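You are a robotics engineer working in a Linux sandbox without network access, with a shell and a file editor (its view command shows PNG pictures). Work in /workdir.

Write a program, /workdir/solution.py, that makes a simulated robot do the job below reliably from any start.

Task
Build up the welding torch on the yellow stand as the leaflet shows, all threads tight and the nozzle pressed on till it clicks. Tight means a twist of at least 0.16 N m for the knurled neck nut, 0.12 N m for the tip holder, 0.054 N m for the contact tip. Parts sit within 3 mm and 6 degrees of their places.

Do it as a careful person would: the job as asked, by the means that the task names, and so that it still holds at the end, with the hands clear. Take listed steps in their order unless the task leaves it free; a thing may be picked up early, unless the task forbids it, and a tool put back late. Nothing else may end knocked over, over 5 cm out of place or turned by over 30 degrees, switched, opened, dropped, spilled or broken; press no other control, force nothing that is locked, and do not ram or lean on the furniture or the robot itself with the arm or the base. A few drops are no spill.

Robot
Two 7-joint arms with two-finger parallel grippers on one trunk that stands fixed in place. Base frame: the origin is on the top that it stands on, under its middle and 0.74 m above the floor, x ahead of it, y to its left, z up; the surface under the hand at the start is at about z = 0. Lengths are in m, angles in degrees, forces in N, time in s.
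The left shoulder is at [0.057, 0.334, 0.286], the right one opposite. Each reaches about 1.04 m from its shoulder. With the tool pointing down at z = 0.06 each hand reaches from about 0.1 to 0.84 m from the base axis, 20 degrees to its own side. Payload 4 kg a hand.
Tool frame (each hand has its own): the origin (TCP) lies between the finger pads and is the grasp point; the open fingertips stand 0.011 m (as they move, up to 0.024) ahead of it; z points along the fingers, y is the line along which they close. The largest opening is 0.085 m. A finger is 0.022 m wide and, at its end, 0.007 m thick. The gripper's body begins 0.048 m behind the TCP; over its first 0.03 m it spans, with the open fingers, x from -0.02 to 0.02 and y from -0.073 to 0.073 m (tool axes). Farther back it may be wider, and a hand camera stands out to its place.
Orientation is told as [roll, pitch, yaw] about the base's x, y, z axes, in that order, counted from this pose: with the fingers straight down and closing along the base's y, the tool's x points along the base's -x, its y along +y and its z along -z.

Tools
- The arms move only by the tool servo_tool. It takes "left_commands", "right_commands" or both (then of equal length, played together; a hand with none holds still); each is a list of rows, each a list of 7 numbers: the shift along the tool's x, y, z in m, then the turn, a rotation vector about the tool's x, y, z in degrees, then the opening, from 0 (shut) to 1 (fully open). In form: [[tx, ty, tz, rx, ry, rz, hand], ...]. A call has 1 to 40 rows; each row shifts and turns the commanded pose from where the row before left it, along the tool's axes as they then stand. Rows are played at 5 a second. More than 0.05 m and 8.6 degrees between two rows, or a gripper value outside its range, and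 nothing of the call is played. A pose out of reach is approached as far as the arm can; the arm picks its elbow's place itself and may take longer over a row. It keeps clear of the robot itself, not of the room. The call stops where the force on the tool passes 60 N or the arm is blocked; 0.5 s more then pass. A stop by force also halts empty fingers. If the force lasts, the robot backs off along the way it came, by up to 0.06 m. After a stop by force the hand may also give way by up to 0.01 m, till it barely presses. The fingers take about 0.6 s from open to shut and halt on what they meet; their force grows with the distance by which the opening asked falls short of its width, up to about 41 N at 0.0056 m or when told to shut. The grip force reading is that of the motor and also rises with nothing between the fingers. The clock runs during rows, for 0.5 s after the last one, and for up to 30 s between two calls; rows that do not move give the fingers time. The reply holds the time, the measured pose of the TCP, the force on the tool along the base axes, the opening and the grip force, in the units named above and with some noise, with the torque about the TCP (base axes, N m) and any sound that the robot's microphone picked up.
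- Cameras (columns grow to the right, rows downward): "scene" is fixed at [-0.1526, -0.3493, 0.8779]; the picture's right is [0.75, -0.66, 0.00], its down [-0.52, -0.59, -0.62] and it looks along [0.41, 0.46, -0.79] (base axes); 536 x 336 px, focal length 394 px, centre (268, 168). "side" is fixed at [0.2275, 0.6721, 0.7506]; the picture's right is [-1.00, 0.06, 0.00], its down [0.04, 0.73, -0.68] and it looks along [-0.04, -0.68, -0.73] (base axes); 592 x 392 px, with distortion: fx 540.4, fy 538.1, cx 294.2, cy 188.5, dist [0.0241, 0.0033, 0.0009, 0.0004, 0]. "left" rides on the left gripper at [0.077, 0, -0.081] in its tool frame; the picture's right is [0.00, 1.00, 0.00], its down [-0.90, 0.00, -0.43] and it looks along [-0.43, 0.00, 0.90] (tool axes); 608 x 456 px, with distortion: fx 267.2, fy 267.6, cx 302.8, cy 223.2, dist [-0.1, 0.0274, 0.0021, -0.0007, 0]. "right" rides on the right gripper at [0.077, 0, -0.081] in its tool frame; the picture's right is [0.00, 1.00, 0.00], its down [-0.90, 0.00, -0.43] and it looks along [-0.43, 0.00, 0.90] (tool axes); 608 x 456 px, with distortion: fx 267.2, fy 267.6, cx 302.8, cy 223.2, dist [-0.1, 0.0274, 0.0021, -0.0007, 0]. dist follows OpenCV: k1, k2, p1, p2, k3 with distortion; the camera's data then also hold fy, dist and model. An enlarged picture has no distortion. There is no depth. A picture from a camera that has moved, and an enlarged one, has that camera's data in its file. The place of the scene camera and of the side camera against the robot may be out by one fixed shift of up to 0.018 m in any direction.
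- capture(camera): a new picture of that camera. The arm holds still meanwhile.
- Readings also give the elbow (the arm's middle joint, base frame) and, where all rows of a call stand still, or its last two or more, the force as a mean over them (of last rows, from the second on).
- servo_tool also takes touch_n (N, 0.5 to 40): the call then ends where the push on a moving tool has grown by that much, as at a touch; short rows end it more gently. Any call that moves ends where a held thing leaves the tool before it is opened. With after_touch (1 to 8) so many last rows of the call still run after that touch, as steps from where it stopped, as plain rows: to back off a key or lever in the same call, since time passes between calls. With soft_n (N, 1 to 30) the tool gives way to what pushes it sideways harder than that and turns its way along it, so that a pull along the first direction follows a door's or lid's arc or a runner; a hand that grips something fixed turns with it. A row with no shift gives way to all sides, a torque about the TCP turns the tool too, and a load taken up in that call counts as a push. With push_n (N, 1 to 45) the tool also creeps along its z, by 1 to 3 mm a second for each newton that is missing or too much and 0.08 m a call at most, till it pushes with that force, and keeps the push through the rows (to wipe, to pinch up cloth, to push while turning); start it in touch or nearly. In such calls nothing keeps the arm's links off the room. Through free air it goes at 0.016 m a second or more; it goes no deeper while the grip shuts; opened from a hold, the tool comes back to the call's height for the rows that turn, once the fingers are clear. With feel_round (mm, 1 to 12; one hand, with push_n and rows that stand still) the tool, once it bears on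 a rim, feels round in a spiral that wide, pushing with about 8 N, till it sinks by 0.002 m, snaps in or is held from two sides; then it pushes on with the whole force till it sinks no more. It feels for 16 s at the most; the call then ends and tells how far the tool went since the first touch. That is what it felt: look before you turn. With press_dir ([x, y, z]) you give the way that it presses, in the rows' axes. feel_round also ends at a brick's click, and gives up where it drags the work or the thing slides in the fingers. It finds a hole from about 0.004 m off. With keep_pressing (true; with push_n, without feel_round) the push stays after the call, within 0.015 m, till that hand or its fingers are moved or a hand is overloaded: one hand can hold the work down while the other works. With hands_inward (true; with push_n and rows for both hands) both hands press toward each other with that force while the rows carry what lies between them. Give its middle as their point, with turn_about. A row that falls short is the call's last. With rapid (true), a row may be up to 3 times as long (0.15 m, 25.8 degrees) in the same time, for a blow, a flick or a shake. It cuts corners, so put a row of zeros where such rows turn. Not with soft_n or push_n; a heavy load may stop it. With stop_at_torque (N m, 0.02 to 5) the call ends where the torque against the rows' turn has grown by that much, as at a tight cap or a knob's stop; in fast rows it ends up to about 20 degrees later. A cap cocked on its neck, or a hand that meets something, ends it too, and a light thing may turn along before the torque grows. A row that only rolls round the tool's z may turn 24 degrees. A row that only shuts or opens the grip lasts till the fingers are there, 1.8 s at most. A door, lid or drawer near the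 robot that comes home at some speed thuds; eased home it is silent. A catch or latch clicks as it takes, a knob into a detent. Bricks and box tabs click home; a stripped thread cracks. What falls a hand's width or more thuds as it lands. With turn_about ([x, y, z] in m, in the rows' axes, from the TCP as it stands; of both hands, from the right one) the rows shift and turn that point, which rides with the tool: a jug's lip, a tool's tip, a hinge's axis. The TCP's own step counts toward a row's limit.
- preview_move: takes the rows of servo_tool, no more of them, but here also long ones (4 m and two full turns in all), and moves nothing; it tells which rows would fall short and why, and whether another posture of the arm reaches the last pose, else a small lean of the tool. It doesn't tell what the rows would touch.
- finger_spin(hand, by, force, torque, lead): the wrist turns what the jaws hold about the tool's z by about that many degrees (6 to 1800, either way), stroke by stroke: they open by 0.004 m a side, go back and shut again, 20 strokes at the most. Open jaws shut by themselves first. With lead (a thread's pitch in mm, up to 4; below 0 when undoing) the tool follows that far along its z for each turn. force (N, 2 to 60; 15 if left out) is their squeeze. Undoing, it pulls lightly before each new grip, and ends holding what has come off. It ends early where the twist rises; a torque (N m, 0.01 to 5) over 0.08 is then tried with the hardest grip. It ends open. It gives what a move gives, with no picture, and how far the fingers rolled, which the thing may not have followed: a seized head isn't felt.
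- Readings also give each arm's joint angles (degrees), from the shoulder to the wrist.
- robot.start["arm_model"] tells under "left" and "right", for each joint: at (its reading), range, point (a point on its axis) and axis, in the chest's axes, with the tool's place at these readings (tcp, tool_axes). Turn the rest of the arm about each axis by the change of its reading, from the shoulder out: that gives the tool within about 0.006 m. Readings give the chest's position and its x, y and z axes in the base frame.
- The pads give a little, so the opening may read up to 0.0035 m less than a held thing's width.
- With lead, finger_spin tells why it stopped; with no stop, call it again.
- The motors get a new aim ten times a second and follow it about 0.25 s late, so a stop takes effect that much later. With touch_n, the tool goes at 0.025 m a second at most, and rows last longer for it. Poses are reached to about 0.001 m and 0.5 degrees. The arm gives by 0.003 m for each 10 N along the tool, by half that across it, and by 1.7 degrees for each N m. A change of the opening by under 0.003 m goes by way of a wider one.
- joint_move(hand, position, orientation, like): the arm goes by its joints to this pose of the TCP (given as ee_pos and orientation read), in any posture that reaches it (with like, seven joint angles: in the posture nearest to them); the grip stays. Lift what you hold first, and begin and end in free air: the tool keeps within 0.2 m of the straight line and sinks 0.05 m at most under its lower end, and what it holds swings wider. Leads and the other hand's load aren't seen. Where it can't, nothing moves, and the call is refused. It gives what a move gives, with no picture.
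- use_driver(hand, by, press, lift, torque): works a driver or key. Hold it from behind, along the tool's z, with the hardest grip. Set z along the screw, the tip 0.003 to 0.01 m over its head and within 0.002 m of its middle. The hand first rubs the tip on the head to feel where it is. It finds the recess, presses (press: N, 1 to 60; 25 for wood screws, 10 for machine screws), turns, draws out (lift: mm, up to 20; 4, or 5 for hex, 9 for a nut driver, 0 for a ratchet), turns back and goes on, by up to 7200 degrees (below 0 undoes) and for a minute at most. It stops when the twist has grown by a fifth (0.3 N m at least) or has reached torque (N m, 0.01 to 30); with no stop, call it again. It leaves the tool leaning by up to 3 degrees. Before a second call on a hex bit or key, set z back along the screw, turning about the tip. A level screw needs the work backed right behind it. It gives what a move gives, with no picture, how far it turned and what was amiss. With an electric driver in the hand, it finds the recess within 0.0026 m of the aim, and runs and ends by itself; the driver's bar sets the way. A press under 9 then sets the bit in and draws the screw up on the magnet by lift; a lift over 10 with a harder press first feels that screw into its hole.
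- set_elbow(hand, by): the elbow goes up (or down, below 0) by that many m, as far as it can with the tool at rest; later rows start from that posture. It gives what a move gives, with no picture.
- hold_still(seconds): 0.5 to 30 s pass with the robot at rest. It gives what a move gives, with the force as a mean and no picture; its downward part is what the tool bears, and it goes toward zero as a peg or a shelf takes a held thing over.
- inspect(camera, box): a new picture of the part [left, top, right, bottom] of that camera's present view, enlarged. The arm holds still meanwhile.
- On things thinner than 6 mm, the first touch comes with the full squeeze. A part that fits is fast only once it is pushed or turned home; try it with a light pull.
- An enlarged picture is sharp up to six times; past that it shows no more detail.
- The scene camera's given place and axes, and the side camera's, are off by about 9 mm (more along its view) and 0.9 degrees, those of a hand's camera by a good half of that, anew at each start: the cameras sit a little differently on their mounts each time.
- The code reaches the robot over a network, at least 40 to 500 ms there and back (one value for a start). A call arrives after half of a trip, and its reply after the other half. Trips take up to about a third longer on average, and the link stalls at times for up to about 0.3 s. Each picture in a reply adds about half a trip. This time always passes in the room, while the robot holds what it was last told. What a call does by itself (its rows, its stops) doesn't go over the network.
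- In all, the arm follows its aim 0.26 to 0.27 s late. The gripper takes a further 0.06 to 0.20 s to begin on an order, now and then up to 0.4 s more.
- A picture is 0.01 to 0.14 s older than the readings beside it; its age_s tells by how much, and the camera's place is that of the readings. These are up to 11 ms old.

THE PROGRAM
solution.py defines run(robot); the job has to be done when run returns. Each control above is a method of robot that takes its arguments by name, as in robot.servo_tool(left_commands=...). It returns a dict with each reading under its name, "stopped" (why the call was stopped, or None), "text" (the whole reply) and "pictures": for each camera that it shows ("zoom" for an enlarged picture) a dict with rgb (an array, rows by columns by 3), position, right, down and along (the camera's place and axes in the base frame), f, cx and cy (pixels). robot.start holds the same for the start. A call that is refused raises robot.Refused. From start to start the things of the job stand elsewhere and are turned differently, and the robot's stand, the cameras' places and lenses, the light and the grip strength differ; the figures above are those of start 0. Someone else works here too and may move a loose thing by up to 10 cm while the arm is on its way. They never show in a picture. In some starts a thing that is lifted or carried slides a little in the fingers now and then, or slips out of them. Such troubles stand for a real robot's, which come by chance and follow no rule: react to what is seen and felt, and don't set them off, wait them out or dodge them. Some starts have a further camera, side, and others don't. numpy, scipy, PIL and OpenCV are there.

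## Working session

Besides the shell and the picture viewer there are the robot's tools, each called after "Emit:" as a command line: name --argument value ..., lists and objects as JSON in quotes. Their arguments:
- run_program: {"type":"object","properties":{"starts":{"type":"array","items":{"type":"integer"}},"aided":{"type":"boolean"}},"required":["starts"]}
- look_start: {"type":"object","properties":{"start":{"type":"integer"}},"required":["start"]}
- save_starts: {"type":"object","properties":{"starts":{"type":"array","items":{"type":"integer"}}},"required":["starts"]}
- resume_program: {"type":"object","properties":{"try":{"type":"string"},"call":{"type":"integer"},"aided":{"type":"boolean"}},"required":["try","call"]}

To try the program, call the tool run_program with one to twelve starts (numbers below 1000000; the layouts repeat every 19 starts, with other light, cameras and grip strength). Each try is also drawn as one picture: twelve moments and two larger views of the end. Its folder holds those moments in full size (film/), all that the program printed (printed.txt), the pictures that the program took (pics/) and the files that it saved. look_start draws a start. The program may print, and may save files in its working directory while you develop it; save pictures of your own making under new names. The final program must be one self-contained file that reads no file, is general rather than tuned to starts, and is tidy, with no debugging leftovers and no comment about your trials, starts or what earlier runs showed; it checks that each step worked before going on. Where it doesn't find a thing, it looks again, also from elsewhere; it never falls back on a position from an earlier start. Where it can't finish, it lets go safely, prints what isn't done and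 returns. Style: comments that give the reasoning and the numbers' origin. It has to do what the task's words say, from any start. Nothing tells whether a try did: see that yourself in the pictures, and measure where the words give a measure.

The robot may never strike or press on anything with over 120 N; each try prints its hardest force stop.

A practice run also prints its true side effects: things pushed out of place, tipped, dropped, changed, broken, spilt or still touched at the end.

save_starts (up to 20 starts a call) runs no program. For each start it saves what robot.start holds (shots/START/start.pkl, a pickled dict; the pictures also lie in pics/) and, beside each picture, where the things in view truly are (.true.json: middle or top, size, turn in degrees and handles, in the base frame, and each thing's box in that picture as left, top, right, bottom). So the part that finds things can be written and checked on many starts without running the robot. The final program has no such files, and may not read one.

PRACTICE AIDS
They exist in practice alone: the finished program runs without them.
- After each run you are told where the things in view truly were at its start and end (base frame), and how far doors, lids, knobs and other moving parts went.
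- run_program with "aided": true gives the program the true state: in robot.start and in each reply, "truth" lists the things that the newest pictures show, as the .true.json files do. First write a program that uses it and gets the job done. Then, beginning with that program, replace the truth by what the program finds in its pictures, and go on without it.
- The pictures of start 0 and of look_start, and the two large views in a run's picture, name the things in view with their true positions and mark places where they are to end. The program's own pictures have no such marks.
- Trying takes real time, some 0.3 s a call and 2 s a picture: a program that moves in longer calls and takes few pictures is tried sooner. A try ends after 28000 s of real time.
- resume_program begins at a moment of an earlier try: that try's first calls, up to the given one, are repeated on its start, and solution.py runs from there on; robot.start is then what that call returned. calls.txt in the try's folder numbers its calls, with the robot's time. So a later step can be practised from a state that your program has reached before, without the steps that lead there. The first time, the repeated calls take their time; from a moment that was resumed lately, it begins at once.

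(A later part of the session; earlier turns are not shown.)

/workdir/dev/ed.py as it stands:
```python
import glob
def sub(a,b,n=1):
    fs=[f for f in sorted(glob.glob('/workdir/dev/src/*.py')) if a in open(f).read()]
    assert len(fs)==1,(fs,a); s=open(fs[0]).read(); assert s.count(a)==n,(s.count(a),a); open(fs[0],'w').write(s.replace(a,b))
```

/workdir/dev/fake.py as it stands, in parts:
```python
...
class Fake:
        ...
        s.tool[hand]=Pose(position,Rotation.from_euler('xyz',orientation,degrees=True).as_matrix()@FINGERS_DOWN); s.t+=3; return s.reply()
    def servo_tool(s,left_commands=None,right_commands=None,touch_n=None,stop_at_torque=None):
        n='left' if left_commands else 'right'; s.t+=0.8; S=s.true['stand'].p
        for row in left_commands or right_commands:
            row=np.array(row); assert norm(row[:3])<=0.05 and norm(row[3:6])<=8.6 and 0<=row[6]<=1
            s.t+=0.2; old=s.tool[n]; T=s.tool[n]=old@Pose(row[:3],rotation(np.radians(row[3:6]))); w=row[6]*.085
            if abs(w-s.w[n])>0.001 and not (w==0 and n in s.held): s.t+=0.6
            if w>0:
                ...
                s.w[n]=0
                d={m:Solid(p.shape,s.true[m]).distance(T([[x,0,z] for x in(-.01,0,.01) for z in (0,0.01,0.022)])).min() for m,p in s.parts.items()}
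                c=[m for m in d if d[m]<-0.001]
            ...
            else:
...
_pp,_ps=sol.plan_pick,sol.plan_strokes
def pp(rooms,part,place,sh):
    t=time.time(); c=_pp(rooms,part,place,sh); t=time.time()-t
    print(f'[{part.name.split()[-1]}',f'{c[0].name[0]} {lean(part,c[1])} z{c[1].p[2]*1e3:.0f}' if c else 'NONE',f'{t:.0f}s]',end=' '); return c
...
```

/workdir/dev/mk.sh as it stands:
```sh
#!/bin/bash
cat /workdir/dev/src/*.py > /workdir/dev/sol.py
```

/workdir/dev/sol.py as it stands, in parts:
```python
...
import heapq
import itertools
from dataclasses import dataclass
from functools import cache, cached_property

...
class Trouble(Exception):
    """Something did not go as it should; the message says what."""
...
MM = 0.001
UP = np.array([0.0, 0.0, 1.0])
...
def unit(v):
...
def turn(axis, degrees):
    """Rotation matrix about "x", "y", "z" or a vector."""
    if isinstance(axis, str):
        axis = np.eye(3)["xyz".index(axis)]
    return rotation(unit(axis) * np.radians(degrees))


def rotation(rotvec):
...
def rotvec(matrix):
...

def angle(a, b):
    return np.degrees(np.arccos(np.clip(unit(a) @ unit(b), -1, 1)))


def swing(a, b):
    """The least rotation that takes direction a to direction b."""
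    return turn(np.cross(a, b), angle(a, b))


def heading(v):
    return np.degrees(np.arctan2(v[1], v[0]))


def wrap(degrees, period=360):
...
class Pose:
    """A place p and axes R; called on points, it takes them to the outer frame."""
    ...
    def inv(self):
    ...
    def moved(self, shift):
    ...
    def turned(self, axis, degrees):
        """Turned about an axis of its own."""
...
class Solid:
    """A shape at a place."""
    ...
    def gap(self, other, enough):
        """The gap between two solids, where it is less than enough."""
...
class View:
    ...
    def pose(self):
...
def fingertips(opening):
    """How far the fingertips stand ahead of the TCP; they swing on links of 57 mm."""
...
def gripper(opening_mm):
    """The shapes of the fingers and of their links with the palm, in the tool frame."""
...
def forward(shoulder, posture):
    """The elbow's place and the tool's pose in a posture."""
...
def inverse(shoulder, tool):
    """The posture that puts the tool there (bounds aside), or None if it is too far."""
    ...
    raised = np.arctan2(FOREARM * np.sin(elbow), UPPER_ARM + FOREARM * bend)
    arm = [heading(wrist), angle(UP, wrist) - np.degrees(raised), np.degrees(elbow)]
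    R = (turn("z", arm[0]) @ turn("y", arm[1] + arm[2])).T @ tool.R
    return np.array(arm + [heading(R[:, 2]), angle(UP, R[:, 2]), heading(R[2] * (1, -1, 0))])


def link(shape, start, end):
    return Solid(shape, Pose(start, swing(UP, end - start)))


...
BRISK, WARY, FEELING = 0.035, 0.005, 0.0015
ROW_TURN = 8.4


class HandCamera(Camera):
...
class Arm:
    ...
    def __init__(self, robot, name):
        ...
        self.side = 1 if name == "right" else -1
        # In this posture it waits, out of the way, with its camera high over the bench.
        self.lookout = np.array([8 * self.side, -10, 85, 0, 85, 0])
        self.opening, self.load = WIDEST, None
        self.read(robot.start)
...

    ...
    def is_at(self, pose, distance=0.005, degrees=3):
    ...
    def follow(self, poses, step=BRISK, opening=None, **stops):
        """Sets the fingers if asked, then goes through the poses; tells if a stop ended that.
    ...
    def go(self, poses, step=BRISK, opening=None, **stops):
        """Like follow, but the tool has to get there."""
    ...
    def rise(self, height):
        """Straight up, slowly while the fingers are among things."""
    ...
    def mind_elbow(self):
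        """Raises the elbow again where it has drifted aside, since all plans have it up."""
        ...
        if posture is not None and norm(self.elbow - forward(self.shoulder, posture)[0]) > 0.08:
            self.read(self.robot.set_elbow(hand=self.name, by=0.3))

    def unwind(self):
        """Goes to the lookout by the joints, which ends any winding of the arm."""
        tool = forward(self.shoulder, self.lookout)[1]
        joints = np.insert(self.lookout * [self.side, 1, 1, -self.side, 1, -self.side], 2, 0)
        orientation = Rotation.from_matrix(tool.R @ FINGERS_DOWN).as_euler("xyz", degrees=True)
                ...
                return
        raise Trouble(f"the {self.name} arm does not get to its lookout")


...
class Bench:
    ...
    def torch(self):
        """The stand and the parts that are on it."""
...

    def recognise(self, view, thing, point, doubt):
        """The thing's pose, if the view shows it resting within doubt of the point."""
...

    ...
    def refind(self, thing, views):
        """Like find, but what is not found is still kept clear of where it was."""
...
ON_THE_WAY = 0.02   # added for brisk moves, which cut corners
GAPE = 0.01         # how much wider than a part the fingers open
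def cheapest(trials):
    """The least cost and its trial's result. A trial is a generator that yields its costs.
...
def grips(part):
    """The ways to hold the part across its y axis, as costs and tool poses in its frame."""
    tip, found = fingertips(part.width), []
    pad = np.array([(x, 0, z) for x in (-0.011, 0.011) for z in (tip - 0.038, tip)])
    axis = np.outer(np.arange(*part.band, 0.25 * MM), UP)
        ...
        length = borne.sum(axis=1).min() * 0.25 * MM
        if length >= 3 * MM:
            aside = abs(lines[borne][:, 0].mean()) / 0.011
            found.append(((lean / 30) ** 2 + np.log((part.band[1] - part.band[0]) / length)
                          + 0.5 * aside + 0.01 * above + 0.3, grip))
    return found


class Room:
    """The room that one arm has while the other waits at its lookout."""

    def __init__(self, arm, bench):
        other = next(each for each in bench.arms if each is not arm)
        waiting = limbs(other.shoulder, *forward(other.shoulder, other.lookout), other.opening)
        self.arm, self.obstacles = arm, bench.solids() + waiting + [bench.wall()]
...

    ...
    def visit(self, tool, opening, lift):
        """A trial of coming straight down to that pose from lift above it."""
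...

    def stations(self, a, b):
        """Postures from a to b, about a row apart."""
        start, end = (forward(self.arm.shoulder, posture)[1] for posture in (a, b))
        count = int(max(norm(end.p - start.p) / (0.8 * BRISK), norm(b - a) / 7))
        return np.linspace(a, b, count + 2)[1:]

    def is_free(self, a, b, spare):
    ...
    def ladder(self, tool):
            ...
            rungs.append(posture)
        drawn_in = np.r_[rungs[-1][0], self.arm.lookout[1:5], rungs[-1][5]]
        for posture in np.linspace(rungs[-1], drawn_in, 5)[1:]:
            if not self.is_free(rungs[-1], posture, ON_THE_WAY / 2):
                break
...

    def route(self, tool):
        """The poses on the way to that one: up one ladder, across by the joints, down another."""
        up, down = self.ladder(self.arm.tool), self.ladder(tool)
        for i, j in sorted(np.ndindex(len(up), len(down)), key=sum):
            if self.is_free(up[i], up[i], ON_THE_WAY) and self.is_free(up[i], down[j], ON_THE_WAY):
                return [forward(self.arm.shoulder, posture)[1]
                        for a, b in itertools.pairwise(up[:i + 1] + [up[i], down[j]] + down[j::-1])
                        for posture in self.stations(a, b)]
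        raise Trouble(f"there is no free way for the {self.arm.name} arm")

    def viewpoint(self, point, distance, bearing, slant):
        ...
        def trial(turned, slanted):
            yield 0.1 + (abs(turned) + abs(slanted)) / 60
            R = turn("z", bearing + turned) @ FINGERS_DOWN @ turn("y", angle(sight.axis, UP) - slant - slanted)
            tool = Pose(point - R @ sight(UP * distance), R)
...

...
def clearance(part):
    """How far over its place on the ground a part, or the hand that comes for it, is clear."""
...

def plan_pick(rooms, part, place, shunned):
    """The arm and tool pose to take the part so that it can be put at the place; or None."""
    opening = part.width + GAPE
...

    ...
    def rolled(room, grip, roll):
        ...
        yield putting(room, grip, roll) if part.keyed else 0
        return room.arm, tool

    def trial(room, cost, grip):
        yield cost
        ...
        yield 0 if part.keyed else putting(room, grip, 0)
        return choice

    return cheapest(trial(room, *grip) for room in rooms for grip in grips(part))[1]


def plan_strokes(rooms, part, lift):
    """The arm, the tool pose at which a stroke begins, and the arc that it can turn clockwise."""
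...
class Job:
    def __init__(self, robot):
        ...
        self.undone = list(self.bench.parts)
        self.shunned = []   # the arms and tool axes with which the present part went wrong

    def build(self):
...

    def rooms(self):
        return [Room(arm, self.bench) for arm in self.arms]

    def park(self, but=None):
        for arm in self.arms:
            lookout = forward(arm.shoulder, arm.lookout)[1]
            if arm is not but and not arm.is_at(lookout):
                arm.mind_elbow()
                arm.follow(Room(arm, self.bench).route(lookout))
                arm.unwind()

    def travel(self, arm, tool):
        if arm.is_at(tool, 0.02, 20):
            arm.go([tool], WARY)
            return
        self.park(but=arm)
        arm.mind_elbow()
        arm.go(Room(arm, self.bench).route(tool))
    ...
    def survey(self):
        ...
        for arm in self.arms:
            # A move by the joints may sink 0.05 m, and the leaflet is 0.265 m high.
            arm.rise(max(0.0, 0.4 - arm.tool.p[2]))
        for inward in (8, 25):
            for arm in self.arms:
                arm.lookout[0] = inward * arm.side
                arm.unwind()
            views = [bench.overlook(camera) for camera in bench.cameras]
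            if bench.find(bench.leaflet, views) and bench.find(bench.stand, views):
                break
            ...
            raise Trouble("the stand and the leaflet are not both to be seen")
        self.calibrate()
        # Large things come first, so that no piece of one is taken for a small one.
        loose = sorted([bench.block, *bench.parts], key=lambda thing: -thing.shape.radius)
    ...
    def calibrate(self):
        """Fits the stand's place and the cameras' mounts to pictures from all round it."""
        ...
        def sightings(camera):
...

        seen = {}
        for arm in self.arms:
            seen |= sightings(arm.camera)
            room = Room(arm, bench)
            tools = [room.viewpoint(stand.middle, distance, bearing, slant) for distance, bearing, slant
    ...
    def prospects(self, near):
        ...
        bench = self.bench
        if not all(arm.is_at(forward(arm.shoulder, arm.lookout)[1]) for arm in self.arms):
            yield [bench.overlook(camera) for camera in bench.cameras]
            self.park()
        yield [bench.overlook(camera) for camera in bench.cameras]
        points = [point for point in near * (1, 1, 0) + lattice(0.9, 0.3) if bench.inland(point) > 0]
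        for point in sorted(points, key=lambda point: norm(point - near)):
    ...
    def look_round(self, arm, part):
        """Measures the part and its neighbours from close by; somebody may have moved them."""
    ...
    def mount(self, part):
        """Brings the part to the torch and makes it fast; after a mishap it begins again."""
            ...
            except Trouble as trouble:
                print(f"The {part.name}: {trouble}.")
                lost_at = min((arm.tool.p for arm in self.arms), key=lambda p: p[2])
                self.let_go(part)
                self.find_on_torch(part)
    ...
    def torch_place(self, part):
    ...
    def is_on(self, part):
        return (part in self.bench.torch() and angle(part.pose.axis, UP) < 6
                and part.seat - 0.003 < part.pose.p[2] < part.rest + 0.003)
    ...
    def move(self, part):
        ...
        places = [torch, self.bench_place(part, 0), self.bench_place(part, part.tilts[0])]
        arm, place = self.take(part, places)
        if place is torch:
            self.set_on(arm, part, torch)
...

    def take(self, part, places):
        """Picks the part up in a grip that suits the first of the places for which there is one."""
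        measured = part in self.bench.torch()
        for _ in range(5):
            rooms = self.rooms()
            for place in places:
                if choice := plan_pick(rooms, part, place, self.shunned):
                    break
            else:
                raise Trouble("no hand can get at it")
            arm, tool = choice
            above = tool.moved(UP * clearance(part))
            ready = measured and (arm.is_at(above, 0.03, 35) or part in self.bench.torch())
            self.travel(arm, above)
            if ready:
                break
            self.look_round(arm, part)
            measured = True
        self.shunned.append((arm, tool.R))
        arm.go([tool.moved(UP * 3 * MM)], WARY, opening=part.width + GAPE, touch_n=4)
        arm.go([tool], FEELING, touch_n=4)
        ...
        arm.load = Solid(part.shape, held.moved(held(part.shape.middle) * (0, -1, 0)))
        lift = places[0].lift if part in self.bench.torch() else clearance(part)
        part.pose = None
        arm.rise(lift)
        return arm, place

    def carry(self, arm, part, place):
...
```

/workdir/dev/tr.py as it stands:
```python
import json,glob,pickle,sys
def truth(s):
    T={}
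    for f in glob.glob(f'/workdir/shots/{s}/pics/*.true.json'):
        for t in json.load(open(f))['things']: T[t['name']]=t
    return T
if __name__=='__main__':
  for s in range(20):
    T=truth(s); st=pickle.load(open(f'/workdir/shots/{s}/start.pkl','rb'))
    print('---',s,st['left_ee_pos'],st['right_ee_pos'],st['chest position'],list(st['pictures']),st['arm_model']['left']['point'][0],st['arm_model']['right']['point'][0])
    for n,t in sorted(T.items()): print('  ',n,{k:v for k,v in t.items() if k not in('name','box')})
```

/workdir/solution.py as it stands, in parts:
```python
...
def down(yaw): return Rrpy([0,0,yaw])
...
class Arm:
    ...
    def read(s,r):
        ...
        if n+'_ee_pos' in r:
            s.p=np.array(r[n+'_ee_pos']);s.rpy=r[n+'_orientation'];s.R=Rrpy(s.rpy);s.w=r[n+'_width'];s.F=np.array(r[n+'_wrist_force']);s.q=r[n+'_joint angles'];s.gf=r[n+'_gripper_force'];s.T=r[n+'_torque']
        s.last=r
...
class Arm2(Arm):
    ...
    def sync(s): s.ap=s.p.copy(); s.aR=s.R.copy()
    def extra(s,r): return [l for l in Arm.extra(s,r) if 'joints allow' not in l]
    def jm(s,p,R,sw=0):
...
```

```bash
cd /workdir/dev; python3 - <<'EOF'
import json
d=json.load(open('stands.json')); d['10'][1]=0; json.dump(d,open('stands.json','w'))
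EOF
export OMP_NUM_THREADS=1 OPENBLAS_NUM_THREADS=1; (timeout 550 python3 fake.py 0 9 > f1.txt 2>&1 &) ; timeout 550 python3 -m cProfile -s tottime fake.py 10 | head -32 | cut -c1-400; sleep 60; cat f1.txt
```

```text
## 10 [neck r 10 z82 18s] [neck r 0 z80 16s] [nut r -30 z27 11s] [nut r -30 z27 11s] [nut r -30 z27 10s] <r -30 arc 270 5s> [insulator l -10 z30 2s] [insulator l -10 z32 2s] [holder r 0 z28 0s] [holder r 0 z28 0s] <r 0 arc 240 1s> [diffuser r 0 z28 1s] [diffuser r 0 z26 1s] [tip l -80 z28 3s] [tip l -80 z28 3s] <r 0 arc 270 0s> [nozzle r 10 z32 25s] [nozzle r 10 z32 25s] 
   The torch is built up. lllllrrrrrss sim 790 calls 227 pics 70 cpu 138
         111606619 function calls (111212890 primitive calls) in 138.623 seconds

   Ordered by: internal time

   ncalls  tottime  percall  cumtime  percall filename:lineno(function)
  9941691   25.746    0.000   25.746    0.000 {method 'reduce' of 'numpy.ufunc' objects}
  4009152   14.939    0.000   15.379    0.000 sol.py:79(__call__)
   566021   14.906    0.000   61.938    0.000 sol.py:219(gap)
   399524    6.775    0.000   17.420    0.000 sol.py:203(distance)
  1136528    6.531    0.000    6.531    0.000 {Rodrigues}
    98425    6.257    0.000  116.272    0.001 sol.py:1028(strain)
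  2045489    5.608    0.000    9.327    0.000 _linalg.py:2623(norm)
  1988436    4.726    0.000   14.033    0.000 sol.py:37(unit)
  1128110    3.390    0.000   21.243    0.000 sol.py:41(turn)
   195154    2.639    0.000    8.704    0.000 numeric.py:1556(cross)
  6556522    2.550    0.000    2.550    0.000 {built-in method numpy.array}
  1230908    2.414    0.000    6.601    0.000 sol.py:82(__matmul__)
   142221    2.168    0.000   13.344    0.000 sol.py:672(inverse)
  1171707    2.127    0.000    3.329    0.000 numeric.py:1420(normalize_axis_tuple)
  1804044    1.846    0.000   11.808    0.000 fromnumeric.py:89(_wrapreduction_any_all)
   430142    1.794    0.000   10.029    0.000 sol.py:56(angle)
  3204728    1.655    0.000    4.106    0.000 sol.py:76(__init__)
   945894    1.604    0.000    2.161    0.000 _twodim_base_impl.py:176(eye)
   585843    1.519    0.000    5.488    0.000 numeric.py:1482(moveaxis)
   605900    1.353    0.000    2.120    0.000 sol.py:89(inv)
   690295    1.328    0.000   15.448    0.000 sol.py:95(turned)
  1791109    1.151    0.000   12.928    0.000 fromnumeric.py:2589(all)
  3020387    1.145    0.000   11.467    0.000 {method 'max' of 'numpy.ndarray' objects}
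   527665    1.101    0.000    1.101    0.000 _methods.py:98(_clip)
  7594887    0.954    0.000    0.954    0.000 {built-in method numpy.asarray}
## 0 [neck l -10 z82 12s] 
   The torch neck: there is no free way for the left arm. [neck l -10 z82 12s] 
   The torch neck: there is no free way for the left arm. [neck l -10 z82 12s] 
   The torch neck: there is no free way for the left arm. [neck l -10 z82 12s] 
   The torch neck: there is no free way for the left arm. [neck l -10 z82 12s] 
   The torch neck: there is no free way for the left arm. [neck l -10 z82 12s] 
   The torch neck: there is no free way for the left arm. 
   Giving up: the torch neck is not on after 6 attempts. 
   Not done: torch neck, knurled neck nut, insulator, tip holder, gas diffuser, contact tip, gas nozzle lllllrrrrrss sim 101 calls 29 pics 22 cpu 72
## 9 [neck r 20 z68 6s] [neck r 20 z68 6s] [nut r -30 z27 11s] [nut r -30 z27 11s] <r -20 arc 300 5s> [insulator r 0 z30 1s] [insulator r 0 z30 1s] [holder r 0 z28 0s] [holder r 0 z28 0s] <r 0 arc 240 1s> [diffuser r 10 z30 1s] [diffuser r 10 z30 1s] [tip NONE 2s] [tip NONE 1s] [tip NONE 1s] 
   The contact tip: no hand can get at it. [tip NONE 1s] [tip NONE 2s] [tip NONE 1s] 
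   The contact tip: no hand can get at it. [tip NONE 1s] [tip NONE 2s] [tip NONE 2s] 
   The contact tip: no hand can get at it. [tip NONE 1s] [tip NONE 2s] [tip NONE 2s] 
   The contact tip: no hand can get at it. [tip NONE 2s] [tip NONE 2s] [tip NONE 2s] 
   The contact tip: no hand can get at it. [tip NONE 2s] [tip NONE 2s] [tip NONE 2s] 
   The contact tip: no hand can get at it. 
   Giving up: the contact tip is not on after 6 attempts. 
   Not done: contact tip, gas nozzle lllllrrrrrss sim 520 calls 156 pics 55 cpu 73
```

```bash
cd /workdir/dev; python3 - <<'EOF'
from ed import sub
sub('import itertools\n','import itertools\nimport math\n')
sub('''    """Rotation matrix about "x", "y", "z" or a vector."""
    if isinstance(axis, str):
        axis = np.eye(3)["xyz".index(axis)]
    return rotation(unit(axis) * np.radians(degrees))
''','''    """Rotation matrix about "x", "y" or "z"."""
    return rotation([math.radians(degrees) * (axis == name) for name in "xyz"])
''')
sub('''    return np.degrees(np.arccos(np.clip(unit(a) @ unit(b), -1, 1)))


def swing(a, b):
    """The least rotation that takes direction a to direction b."""
    return turn(np.cross(a, b), angle(a, b))


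def heading(v):
    return np.degrees(np.arctan2(v[1], v[0]))
''','''    return math.degrees(math.atan2(math.hypot(v[0], v[1]), v[2]))


def heading(v):
    return math.degrees(math.atan2(v[1], v[0]))
''')
sub('def angle(a, b):\n','def slope(v):\n    """The angle between a direction and the z axis."""\n')
sub('angle(UP, wrist)','slope(wrist)'); sub('angle(UP, R[:, 2])','slope(R[:, 2])')
sub('Pose(start, swing(UP, end - start))','Pose(start).turned("z", heading(end - start)).turned("y", slope(end - start))')
sub('angle(sight.axis, UP)','slope(sight.axis)'); sub('angle(part.pose.axis, UP)','slope(part.pose.axis)')
# waiting aside
sub('''        # In this posture it waits, out of the way, with its camera high over the bench.
        self.lookout = np.array([8 * self.side, -10, 85, 0, 85, 0])
''','''        # The lookout has its camera high over the bench; it waits there or farther aside.
        self.lookout = self.aside = np.r_[8 * self.side, DRAWN_IN, 0]
''')
sub('''ROW_TURN = 8.4
''','''ROW_TURN = 8.4
DRAWN_IN = [-10, 85, 0, 85]     # from shoulder to wrist: the hand is 0.5 m high, near its base
''')
sub('np.r_[rungs[-1][0], self.arm.lookout[1:5], rungs[-1][5]]','np.r_[rungs[-1][0], DRAWN_IN, rungs[-1][5]]')
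sub('"""The room that one arm has while the other waits at its lookout."""','"""The room that one arm has while the other waits aside."""')
sub('forward(other.shoulder, other.lookout)','forward(other.shoulder, other.aside)')
sub('''    def unwind(self):
        """Goes to the lookout by the joints, which ends any winding of the arm."""
        tool = forward(self.shoulder, self.lookout)[1]
        joints = np.insert(self.lookout * [''','''    def is_in(self, posture):
        return self.is_at(forward(self.shoulder, posture)[1])

    def assume(self, posture):
        """Goes to a posture in free air by the joints, which ends any winding of the arm."""
        tool = forward(self.shoulder, posture)[1]
        joints = np.insert(posture * [''')
sub('does not get to its lookout','cannot be drawn in')
sub('''        for arm in self.arms:
            lookout = forward(arm.shoulder, arm.lookout)[1]
            if arm is not but and not arm.is_at(lookout):
                arm.mind_elbow()
                arm.follow(Room(arm, self.bench).route(lookout))
                arm.unwind()
''','''        for arm in self.arms:
            if arm is not but and not arm.is_in(arm.aside):
                if not arm.is_in(arm.lookout):
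                    arm.mind_elbow()
                    arm.follow(Room(arm, self.bench).route(forward(arm.shoulder, arm.aside)[1]))
                arm.assume(arm.aside)

    def overlook(self):
        """Whole pictures from all cameras, with the arms at their lookouts."""
        for arm in self.arms:
            arm.assume(arm.lookout)
        return [self.bench.overlook(camera) for camera in self.bench.cameras]
''')
sub('''                arm.lookout[0] = inward * arm.side
                arm.unwind()
            views = [bench.overlook(camera) for camera in bench.cameras]
''','''                arm.lookout[0] = inward * arm.side
            views = self.overlook()
''')
sub('''        self.calibrate()
''','''        # Only its side pipe tells the stand's back, which is toward the leaflet, from its front.
        if bench.stand.pose.inv()(bench.leaflet.middle)[1] < 0:
            bench.stand.pose = bench.stand.pose.turned("z", 180)
        for arm in self.arms:
            outward = np.r_[-60 * arm.side, DRAWN_IN, 0]
            if Room(arm, bench).is_free(arm.lookout, outward, ON_THE_WAY):
                arm.aside = outward
        self.calibrate()
        views = self.overlook()
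        bench.refind(bench.leaflet, views)
''')
sub('''        seen = {}
        for arm in self.arms:
            seen |= sightings(arm.camera)
''','''        seen = sightings(self.arms[0].camera) | sightings(self.arms[1].camera)
        for arm in self.arms:
''')
sub('''        if not all(arm.is_at(forward(arm.shoulder, arm.lookout)[1]) for arm in self.arms):
            yield [bench.overlook(camera) for camera in bench.cameras]
            self.park()
        yield [bench.overlook(camera) for camera in bench.cameras]
''','''        if not all(arm.is_in(arm.lookout) for arm in self.arms):
            yield [bench.overlook(camera) for camera in bench.cameras]
            self.park()
        yield self.overlook()
''')
sub('''        if length >= 3 * MM:
            aside = abs(lines[borne][:, 0].mean()) / 0.011
            found.append(((lean / 30) ** 2 + np.log((part.band[1] - part.band[0]) / length)
                          + 0.5 * aside + 0.01 * above + 0.3, grip))
    return found
''','''        if length >= 3 * MM and (gap := Solid(palm, grip).gap(Solid(part.shape), 0.02)) > 0.005:
            off_centre = abs(lines[borne][:, 0].mean()) / 0.011
            found.append(((lean / 30) ** 2 + np.log(min(part.band[1] - part.band[0], 0.04) / length)
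                          + 0.5 * off_centre + 0.01 * above + 0.02 / gap - 0.7, grip))
    return found
''')
sub('''    tip, found = fingertips(part.width), []
''','''    tip, palm, found = fingertips(part.width), gripper(round(part.width / MM))[1], []
''')
sub('''def plan_pick(rooms, part, place, shunned):
    """The arm and tool pose to take the part so that it can be put at the place; or None."""''','''def plan_pick(rooms, part, place, shunned, choices):
    """The arm, grip and tool pose to take the part so that it can be put at the place."""''')
sub('''        return room.arm, tool

    def trial(room, cost, grip):''','''        return room.arm, grip, tool

    def trial(room, cost, grip):''')
sub('''        return choice

    return cheapest(trial(room, *grip) for room in rooms for grip in grips(part))[1]


def plan_strokes''','''        return choice

    return cheapest(trial(room, *grip) for room in rooms for grip in choices)[1]


def plan_strokes''')
sub('''        measured = part in self.bench.torch()
        for _ in range(5):
            rooms = self.rooms()
            for place in places:
                if choice := plan_pick(rooms, part, place, self.shunned):
                    break
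            else:
                raise Trouble("no hand can get at it")
            arm, tool = choice
            above = tool.moved(UP * clearance(part))
            ready = measured and (arm.is_at(above, 0.03, 35) or part in self.bench.torch())
            self.travel(arm, above)
            if ready:
                break
            self.look_round(arm, part)
            measured = True
''','''        options, begun = [(self.arms, place, grips(part)) for place in places], []
        for _ in range(5):
            for arms, place, choices in begun + options:
                if choice := plan_pick(self.rooms(arms), part, place, self.shunned, choices):
                    break
            else:
                raise Trouble("no hand can get at it")
            arm, grip, tool = choice
            above = tool.moved(UP * clearance(part))
            measured = begun and arm.is_at(above, 0.03, 35) or part in self.bench.torch()
            self.tried = [(arm, tool.R)]
            self.travel(arm, above)
            if measured:
                break
            self.look_round(arm, part)
            begun = [([arm], place, [(0, grip)])]
''')
sub('''        self.shunned.append((arm, tool.R))
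''','')
sub('''    def rooms(self):
        return [Room(arm, self.bench) for arm in self.arms]''','''    def rooms(self, arms=None):
        return [Room(arm, self.bench) for arm in arms or self.arms]''')
sub('''        self.shunned = []   # the arms and tool axes with which the present part went wrong
''','''        # The arms and tool axes with which the present part was last tried, and went wrong.
        self.tried, self.shunned = [], []
''')
sub('''                print(f"The {part.name}: {trouble}.")
''','''                print(f"The {part.name}: {trouble}.")
                self.tried, self.shunned = [], self.shunned + self.tried
''')
EOF
sed -i 's/def pp(rooms,part,place,sh):/def pp(rooms,part,place,*sh):/; s/_pp(rooms,part,place,sh)/_pp(rooms,part,place,*sh)/; s/    print(f.\[{part.name/    if len(rooms)>1 or not c: print(f'"'"'[{part.name/' fake.py
./mk.sh; export OMP_NUM_THREADS=1 OPENBLAS_NUM_THREADS=1; (timeout 570 python3 fake.py 0 1 3 4 5 6 7 8 > f1.txt 2>&1 &) ; timeout 570 python3 fake.py 11 12 13 14 15 16 17 18 | cut -c1-600;  cat f1.txt | cut -c1-600
```

```text
## 11 [neck r 30 z97 0s] [neck r 30 z97 0s] [nut r 30 z27 3s] [nut r 30 z27 3s] <r -20 arc 300 4s> [insulator r 10 z30 1s] [insulator r 10 z30 1s] [holder r 10 z30 0s] [holder r 0 z28 0s] <r 0 arc 240 0s> [diffuser r 0 z28 1s] [diffuser r 0 z26 1s] [tip r 0 z38 0s] [tip r 0 z38 0s] <r 0 arc 285 0s> [nozzle r -40 z53 1s] [nozzle r -40 z53 1s] 
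   The torch is built up. lrllrrrrss sim 733 calls 213 pics 65 cpu 21
## 12 [neck r -20 z97 0s] [neck r -20 z97 0s] [nut r -30 z27 4s] [nut r -30 z27 4s] <l -20 arc 210 5s> [insulator l 0 z30 0s] [insulator l 0 z30 0s] [holder l 0 z28 0s] [holder l 0 z31 0s] <r 0 arc 240 0s> [diffuser r 0 z28 0s] [diffuser r 0 z26 0s] [tip l -10 z36 1s] [tip l -10 z34 1s] <l 0 arc 285 0s> [nozzle r 0 z64 0s] [nozzle r 0 z64 0s] 
   The torch is built up. lrllllrrrrss sim 848 calls 244 pics 69 cpu 21
## 13 [neck r 10 z96 0s] [neck r 10 z96 0s] [nut r -30 z27 8s] [nut r -30 z27 8s] <r -30 arc 270 4s> [insulator r -10 z30 1s] [insulator r -10 z30 1s] [holder r 0 z31 0s] [holder r 0 z28 0s] <r 0 arc 240 0s> [diffuser r 0 z28 1s] [diffuser r 0 z26 1s] [tip r 20 z35 0s] [tip r 20 z35 0s] <r 0 arc 270 0s> [nozzle r -30 z54 1s] [nozzle r -30 z54 1s] 
   The torch is built up. lrlrrrrss sim 752 calls 222 pics 65 cpu 30
## 14 [neck r 30 z97 0s] [neck r 30 z97 0s] [nut r 30 z27 3s] [nut r 30 z27 3s] <r -30 arc 285 3s> [insulator r 0 z30 1s] [insulator r 0 z30 1s] [holder r 0 z31 1s] [holder r 0 z31 1s] <r 0 arc 240 0s> [diffuser r 0 z28 1s] [diffuser r 0 z26 1s] [tip NONE 1s] [tip NONE 1s] [tip NONE 1s] 
   The contact tip: no hand can get at it. [tip NONE 1s] [tip NONE 1s] [tip NONE 1s] 
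   The contact tip: no hand can get at it. [tip NONE 1s] [tip NONE 1s] [tip NONE 1s] 
   The contact tip: no hand can get at it. [tip NONE 1s] [tip NONE 1s] [tip NONE 1s] 
   The contact tip: no hand can get at it. [tip NONE 1s] [tip NONE 1s] [tip NONE 1s] 
   The contact tip: no hand can get at it. [tip NONE 1s] [tip NONE 1s] [tip NONE 1s] 
   The contact tip: no hand can get at it. 
   Giving up: the contact tip is not on after 6 attempts. 
   Not done: contact tip, gas nozzle lrlrrrrss sim 538 calls 163 pics 53 cpu 39
## 15 [neck l 10 z96 2s] [neck l 10 z96 0s] [nut l -30 z27 5s] [nut l -30 z27 5s] <l -20 arc 270 5s> [insulator r 0 z30 0s] [insulator r 0 z30 0s] [holder r -10 z30 1s] [holder r -10 z30 1s] <r 0 arc 240 0s> [diffuser r 0 z28 0s] [diffuser r 0 z26 0s] [tip l -10 z36 2s] [tip l -10 z39 1s] <l 0 arc 285 0s> [nozzle r 0 z64 0s] [nozzle r 0 z64 0s] 
   The torch is built up. lrllllrrrrss sim 827 calls 237 pics 71 cpu 26
## 16 [neck r -20 z97 2s] [neck r -10 z96 0s] [nut r -30 z27 5s] [nut r -30 z27 5s] <l -20 arc 195 4s> [insulator r 0 z30 0s] [insulator r 0 z30 0s] [holder l 0 z28 0s] [holder l 0 z31 0s] <r 0 arc 240 0s> [diffuser r 0 z28 0s] [diffuser r 0 z28 0s] [tip l -10 z36 2s] [tip l -10 z39 1s] <l 0 arc 270 0s> [nozzle l 0 z64 0s] [nozzle l 0 z64 0s] 
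   The torch is built up. lrllllrrrrss sim 887 calls 250 pics 69 cpu 25
## 17 [neck r 0 z94 1s] [neck r -10 z96 0s] [neck r -10 z96 0s] [neck r -10 z96 0s] [neck r -10 z96 0s] [nut l -30 z27 1s] [nut l -30 z27 1s] <l -30 arc 300 4s> [insulator l 0 z30 0s] [insulator l 0 z30 0s] [holder l 0 z28 0s] [holder l 0 z31 0s] <r 0 arc 240 0s> [diffuser l 0 z28 0s] [diffuser l 0 z26 0s] [tip r 0 z38 3s] [tip r 0 z38 1s] 
   The contact tip: the fingers closed to 0 mm, which is not its width. [tip r -10 z36 2s] [tip r -10 z39 1s] <l 0 arc 270 0s> [nozzle l 0 z64 0s] [nozzle l 0 z64 0s] 
   The torch is built up. lrllllrrrrss sim 840 calls 240 pics 78 cpu 21
## 18 [neck r 30 z97 0s] [neck r 30 z97 0s] [nut r 30 z27 6s] [nut r 30 z27 6s] <r -20 arc 300 4s> [insulator l 0 z30 0s] [insulator l 0 z30 0s] [holder r -10 z28 1s] [holder r -10 z28 1s] <r 0 arc 240 0s> [diffuser l 0 z28 1s] [diffuser l 0 z28 1s] [tip r 40 z34 0s] [tip r 40 z34 0s] <r 0 arc 285 0s> [nozzle r 0 z64 0s] [nozzle r 0 z64 0s] 
   The torch is built up. lrllllrrrrss sim 817 calls 231 pics 69 cpu 24
## 0 [neck l 20 z97 1s] [neck l 10 z96 0s] [nut l -30 z27 7s] [nut l -30 z29 6s] <l -20 arc 285 5s> [insulator r 0 z30 1s] [insulator r 0 z30 0s] [holder l 0 z28 0s] [holder l 0 z31 0s] <r 0 arc 240 0s> [diffuser r 0 z28 0s] [diffuser r 0 z26 0s] [tip l -20 z35 2s] [tip l -20 z35 2s] <l 0 arc 285 0s> [nozzle r 0 z64 0s] [nozzle r 0 z64 0s] 
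   The torch is built up. lrllllrrrrss sim 865 calls 240 pics 73 cpu 30
## 1 [neck l 10 z96 2s] [neck l 10 z96 0s] [nut l -30 z27 5s] [nut l -30 z27 5s] <l -20 arc 300 5s> [insulator l -10 z30 1s] [insulator l -10 z30 1s] [holder r 0 z28 0s] [holder r 0 z28 0s] <r 0 arc 240 0s> [diffuser l 0 z28 1s] 
   The gas diffuser: there is no free way for the left arm. [diffuser l 0 z28 1s] 
   The gas diffuser: there is no free way for the left arm. [diffuser l 0 z28 1s] 
   The gas diffuser: there is no free way for the left arm. [diffuser l 0 z28 1s] 
   The gas diffuser: there is no free way for the left arm. [diffuser l 0 z28 1s] 
   The gas diffuser: there is no free way for the left arm. [diffuser l 0 z26 1s] 
   The gas diffuser: there is no free way for the left arm. 
   Giving up: the gas diffuser is not on after 6 attempts. 
   Not done: gas diffuser, contact tip, gas nozzle lrllllrrrrss sim 568 calls 163 pics 48 cpu 32
## 3 Traceback (most recent call last):
  File "/workdir/dev/fake.py", line 84, in <module>
    F=setup(k); t=time.time(); print('##',k,end=' '); sol.run(F); print(F.looks,f'sim {F.t:.0f} calls {F.calls} pics {F.pics} cpu {time.time()-t:.0f}',flush=True)
                                                      ~~~~~~~^^^
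  File "/workdir/dev/sol.py", line 1595, in run
    job.build()
    ~~~~~~~~~^^
  File "/workdir/dev/sol.py", line 1200, in build
    self.survey()
    ~~~~~~~~~~~^^
  File "/workdir/dev/sol.py", line 1240, in survey
    arm.rise(max(0.0, 0.4 - arm.tool.p[2]))
    ~~~~~~~~^^^^^^^^^^^^^^^^^^^^^^^^^^^^^^^
  File "/workdir/dev/sol.py", line 777, in rise
    self.follow([self.tool.moved(UP * height * share ** 2) for share in np.linspace(0.15, 1, 7)])
    ~~~~~~~~~~~^^^^^^^^^^^^^^^^^^^^^^^^^^^^^^^^^^^^^^^^^^^^^^^^^^^^^^^^^^^^^^^^^^^^^^^^^^^^^^^^^^
  File "/workdir/dev/sol.py", line 755, in follow
    stopped = self.read(self.robot.servo_tool(**commands, **stops))
                        ~~~~~~~~~~~~~~~~~~~~~^^^^^^^^^^^^^^^^^^^^^
  File "/workdir/dev/fake.py", line 55, in servo_tool
    return s.reply()
           ~~~~~~~^^
  File "/workdir/dev/fake.py", line 27, in reply
    q=inverse(SHOULDERS[n],T); assert q is not None,'out of reach'
                                      ^^^^^^^^^^^^^
AssertionError: out of reach
```

```bash
cd /workdir/dev; python3 - <<'EOF'
from ed import sub
sub('''def plan_pick(rooms, part, place, shunned, choices):
    """The arm, grip and tool pose to take the part so that it can be put at the place."""''','''def plan_pick(rooms, part, place, shunned):
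    """The arm and tool pose to take the part so that it can be put at the place; or None."""''')
sub('return room.arm, grip, tool','return room.arm, tool')
sub('for grip in choices)[1]','for grip in grips(part))[1]')
sub('''        options, begun = [(self.arms, place, grips(part)) for place in places], []
        for _ in range(5):
            for arms, place, choices in begun + options:
                if choice := plan_pick(self.rooms(arms), part, place, self.shunned, choices):
                    break
            else:
                raise Trouble("no hand can get at it")
            arm, grip, tool = choice
            above = tool.moved(UP * clearance(part))
            measured = begun and arm.is_at(above, 0.03, 35) or part in self.bench.torch()
            self.tried = [(arm, tool.R)]
            self.travel(arm, above)
            if measured:
                break
            self.look_round(arm, part)
            begun = [([arm], place, [(0, grip)])]
        arm.go([tool.moved(UP * 3 * MM)], WARY, opening''','''        arm.go([tool.moved(UP * clearance(part)), tool.moved(UP * 3 * MM)], WARY,
               opening''')
sub('''    def take(self, part, places):
        """Picks the part up in a grip that suits the first of the places for which there is one."""
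''','''    def approach(self, part, places):
        """Brings a hand over the part, for a grip that suits the first possible of the places."""
        for _ in range(5):
            rooms = self.rooms()
            for place in places:
                if choice := plan_pick(rooms, part, place, self.shunned):
                    break
            else:
                raise Trouble("no hand can get at it")
            arm, tool = choice
            self.tried = [(arm, tool.R)]
            self.travel(arm, tool.moved(UP * clearance(part)))
            if part in self.bench.torch():
                return arm, tool, place
            grip = part.pose.inv() @ tool
            self.look_round(arm, part)
            # The same grip will do if the part has proved to be about where it was thought.
            for roll in range(0, 360, 180 if part.keyed else 60 if part.flats else 1):
                mended = part.pose.turned("z", roll) @ grip
                if (arm.is_at(mended.moved(UP * clearance(part)), 0.02, 30 if part.flats else 8)
                        and cheapest([Room(arm, self.bench).visit(mended, part.width + GAPE, clearance(part))])[1]):
                    return arm, mended, place
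        raise Trouble("it does not stay where it was seen")

    def take(self, arm, part, tool):
''')
sub('''        arm, place = self.take(part, places)
''','''        arm, tool, place = self.approach(part, places)
        self.take(arm, part, tool)
''')
sub('''        lift = places[0].lift if part in''','''        lift = self.torch_place(part).lift if part in''')
sub('''        arm.rise(lift)
        return arm, place
''','''        arm.rise(lift)
''')
sub('''            for roll in range(0, 360, 180 if part.keyed else 60 if part.flats else 1):
                mended = part.pose.turned("z", roll) @ grip
                if (arm.is_at(mended.moved(UP * clearance(part)), 0.02, 30 if part.flats else 8)
                        and cheapest([Room(arm, self.bench).visit(mended, part.width + GAPE, clearance(part))])[1]):
                    return arm, mended, place
''','''            alike = range(0, 360, 180 if part.keyed else 60 if part.flats else 1)
            tool = max((part.pose.turned("z", roll) @ grip for roll in alike),
                       key=lambda each: np.sum(each.R * arm.tool.R))
            way_down = Room(arm, self.bench).visit(tool, part.width + GAPE, clearance(part))
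            if arm.is_at(tool.moved(UP * clearance(part)), 0.02, 30) and cheapest([way_down])[1]:
                return arm, tool, place
''')
sub('''    def rooms(self, arms=None):
        return [Room(arm, self.bench) for arm in arms or self.arms]''','''    def rooms(self):
        return [Room(arm, self.bench) for arm in self.arms]''')
sub('''            # A move by the joints may sink 0.05 m, and the leaflet is 0.265 m high.
            arm.rise(max(0.0, 0.4 - arm.tool.p[2]))
''','''            # Up and inward first: a move by the joints may sink 0.05 m, and the leaflet is 0.265 m high.
            inward = unit((arm.shoulder - arm.tool.p) * (1, 1, 0))
            arm.follow([arm.tool.moved((UP + inward) * max(0.0, 0.4 - arm.tool.p[2]))])
''')
sub('''        for inward in (8, 25):
            for arm in self.arms:
                arm.lookout[0] = inward * arm.side
''','''        for azimuth in (8, 25):
            for arm in self.arms:
                arm.lookout[0] = azimuth * arm.side
''')
sub('''    def stations(self, a, b):
        """Postures from a to b, about a row apart."""''','''    def stations(self, a, b, pace=1):
        """Postures from a to b, a row apart."""''')
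sub('''norm(b - a) / 7))''','''norm(b - a) / 7) / pace)''')
sub('''            if not self.is_free(rungs[-1], posture, ON_THE_WAY / 2):''','''            if not self.is_free(rungs[-1], posture, ON_THE_WAY / 4):''')
sub('''        for i, j in sorted(np.ndindex(len(up), len(down)), key=sum):
            if self.is_free(up[i], up[i], ON_THE_WAY) and self.is_free(up[i], down[j], ON_THE_WAY):
                return [forward(self.arm.shoulder, posture)[1]
                        for a, b in itertools.pairwise(up[:i + 1] + [up[i], down[j]] + down[j::-1])
                        for posture in self.stations(a, b)]
''','''        for spare, pace in ((ON_THE_WAY, 1), (ON_THE_WAY / 3, 0.5), (0, 0.3)):
            starts, ends = ([k for k, rung in enumerate(rungs) if self.is_free(rung, rung, spare)]
                            for rungs in (up, down))
            for i, j in sorted(itertools.product(starts, ends), key=sum):
                if self.is_free(up[i], down[j], spare):
                    # Each corner is named twice, for a pause that keeps it from being cut.
                    corners = up[:i + 1] + [up[i], down[j]] + down[j::-1]
                    return [forward(self.arm.shoulder, posture)[1] for a, b in itertools.pairwise(corners)
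                            for posture in self.stations(a, b, pace)]
''')
EOF
sed -i 's/for x in(-.01,0,.01) for z in (0,0.01,0.022)/for x in np.linspace(-.011,.011,12) for z in (0,0.01,0.018,0.022)/' fake.py
cat > wrap.py <<'EOF'


# ======== DEV WRAPPER (not part of the final program)
import pickle as _pk, time as _tm, traceback as _tb
np.set_printoptions(precision=4,suppress=True,linewidth=170)
_TRUTH={}; _LOG=[]; _T=[0]
class _Rec:
    def __init__(s,robot):
        s.robot=robot; s.start=robot.start; s.Refused=robot.Refused; s.note('start',{},robot.start)
    def note(s,name,k,r):
        for t in r.get('truth',[]): _TRUTH[t['name']]=t
        _T[0]=r.get('time',_T[0])
        r=dict(r); r['pictures']={c:{**p,'rgb':cv2.imencode('.png',np.ascontiguousarray(p['rgb']))[1]} for c,p in r.get('pictures',{}).items()}
        _LOG.append((name,k,r))
    def __getattr__(s,name):
        def call(**k):
            try: r=getattr(s.robot,name)(**k)
            except s.robot.Refused as e:
                print('   REFUSED',name,e); _LOG.append((name,k,str(e))); raise
            s.note(name,k,r)
            extra=[l[:130] for l in r['text'].split('\n') if not l.startswith(('left_','right_','chest','time')) and 'joints allow' not in l]
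            if name not in('capture','inspect') and (extra or name=='set_elbow'):
                h=k.get('hand') or ('left' if 'left_commands' in k else 'right')
                print(f'   #{len(_LOG)-1} t{_T[0]:.0f}',name[:5],h[0],r[h+'_ee_pos'],'F',r[h+'_wrist_force'],'T',r[h+'_torque'],'w',r[h+'_width'],' '.join(extra).replace('the force on the tool changed by as much as was asked','TOUCH')[:110])
            return r
        return call
_fit=fit; _FITS=[]
def fit(views,thing,*a,**k):
    f=_fit(views,thing,*a,**k); _FITS.append(f); f.views=views; return f
def _trace(cls,name):
    old=getattr(cls,name)
    def new(self,*a,**k):
        del _FITS[:]; t=_tm.process_time(); r=old(self,*a,**k); thing=next(x for x in a if isinstance(x,Thing))
        fs=sorted(_FITS,key=lambda f:-f.merit); tr=_TRUTH.get(thing.name)
        if fs:
            f=fs[0]; m=f.pose(thing.shape.middle); alt=[g.merit for g in fs if abs(slope(g.pose.axis)-slope(f.pose.axis))>30]
            print(f' #{len(_LOG)-1} t{_T[0]:.0f} {name[:4]} {thing.name.split()[-1]}','+'.join(v.camera.name[:2] for v in f.views),'OK' if r else 'NO',f's{f.support:.2f} sh{f.share:.2f} c{f.tint:.2f} alt{max(alt,default=0):.2f}',m,f'tilt{slope(f.pose.axis):.1f}',
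                  f"err {np.round((m-tr['centre'])*1e3,1)} T{tr['tilt']}" if tr else '',f'{_tm.process_time()-t:.1f}s')
            _HOOK(name,thing,f,r)
        return r
    setattr(cls,name,new)
_HOOK=lambda *a:None
_trace(Bench,'recognise'); _trace(Bench,'measure')
def _lean(part,tool):
    g=part.pose.inv()@tool; return round(np.degrees(np.arctan2(g.R[2,0],-g.R[2,2])))
_pp,_ps=plan_pick,plan_strokes
def plan_pick(rooms,part,*a):
    c=_pp(rooms,part,*a); print('PLAN',part.name,f'{c[0].name} lean {_lean(part,c[1])} {c[1].p} q {inverse(c[0].shoulder,c[1]).round()}' if c else 'NONE'); return c
def plan_strokes(rooms,part,*a):
    c=_ps(rooms,part,*a); print('STROKES',f'{c[0].name} lean {_lean(part,c[1])} z {c[1].p[2]:.4f} arc {c[2]}' if c else 'NONE'); return c
_cal=Job.calibrate
def _cal2(self):
    _cal(self); print('CAL',self.bench.stand.pose.p,round(heading(self.bench.stand.pose.R[:,0]),2),*[f'\n    {c.name} {np.round(c.mount.p*1e3,1)} {np.round(np.degrees(rotvec(c.mount.R)),2)}' for c in self.bench.cameras])
Job.calibrate=_cal2
_run=run
def run(robot):
    t=_tm.time()
    try: _run(_Rec(robot))
    except Exception: _tb.print_exc(file=__import__('sys').stdout)
    finally:
        _pk.dump(_LOG,open('rec.pkl','wb')); print(f'real {_tm.time()-t:.0f} cpu {_tm.process_time():.0f} sim {_T[0]} calls {len(_LOG)}')
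EOF
cat > mkdev.sh <<'EOF'
#!/bin/bash
cd /workdir/dev; ./mk.sh; cat sol.py wrap.py $@ > ../solution.py; mkdir -p vers; cp ../solution.py vers/$(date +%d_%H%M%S).py
EOF
chmod +x mkdev.sh; echo 'Job.build=Job.survey' > only_survey.py; ./mkdev.sh only_survey.py
export OMP_NUM_THREADS=1 OPENBLAS_NUM_THREADS=1; (timeout 870 python3 fake.py 1 3 4 5 6 7 8 10 17 > f1.txt 2>&1 &)
```

```text
(no output)
```

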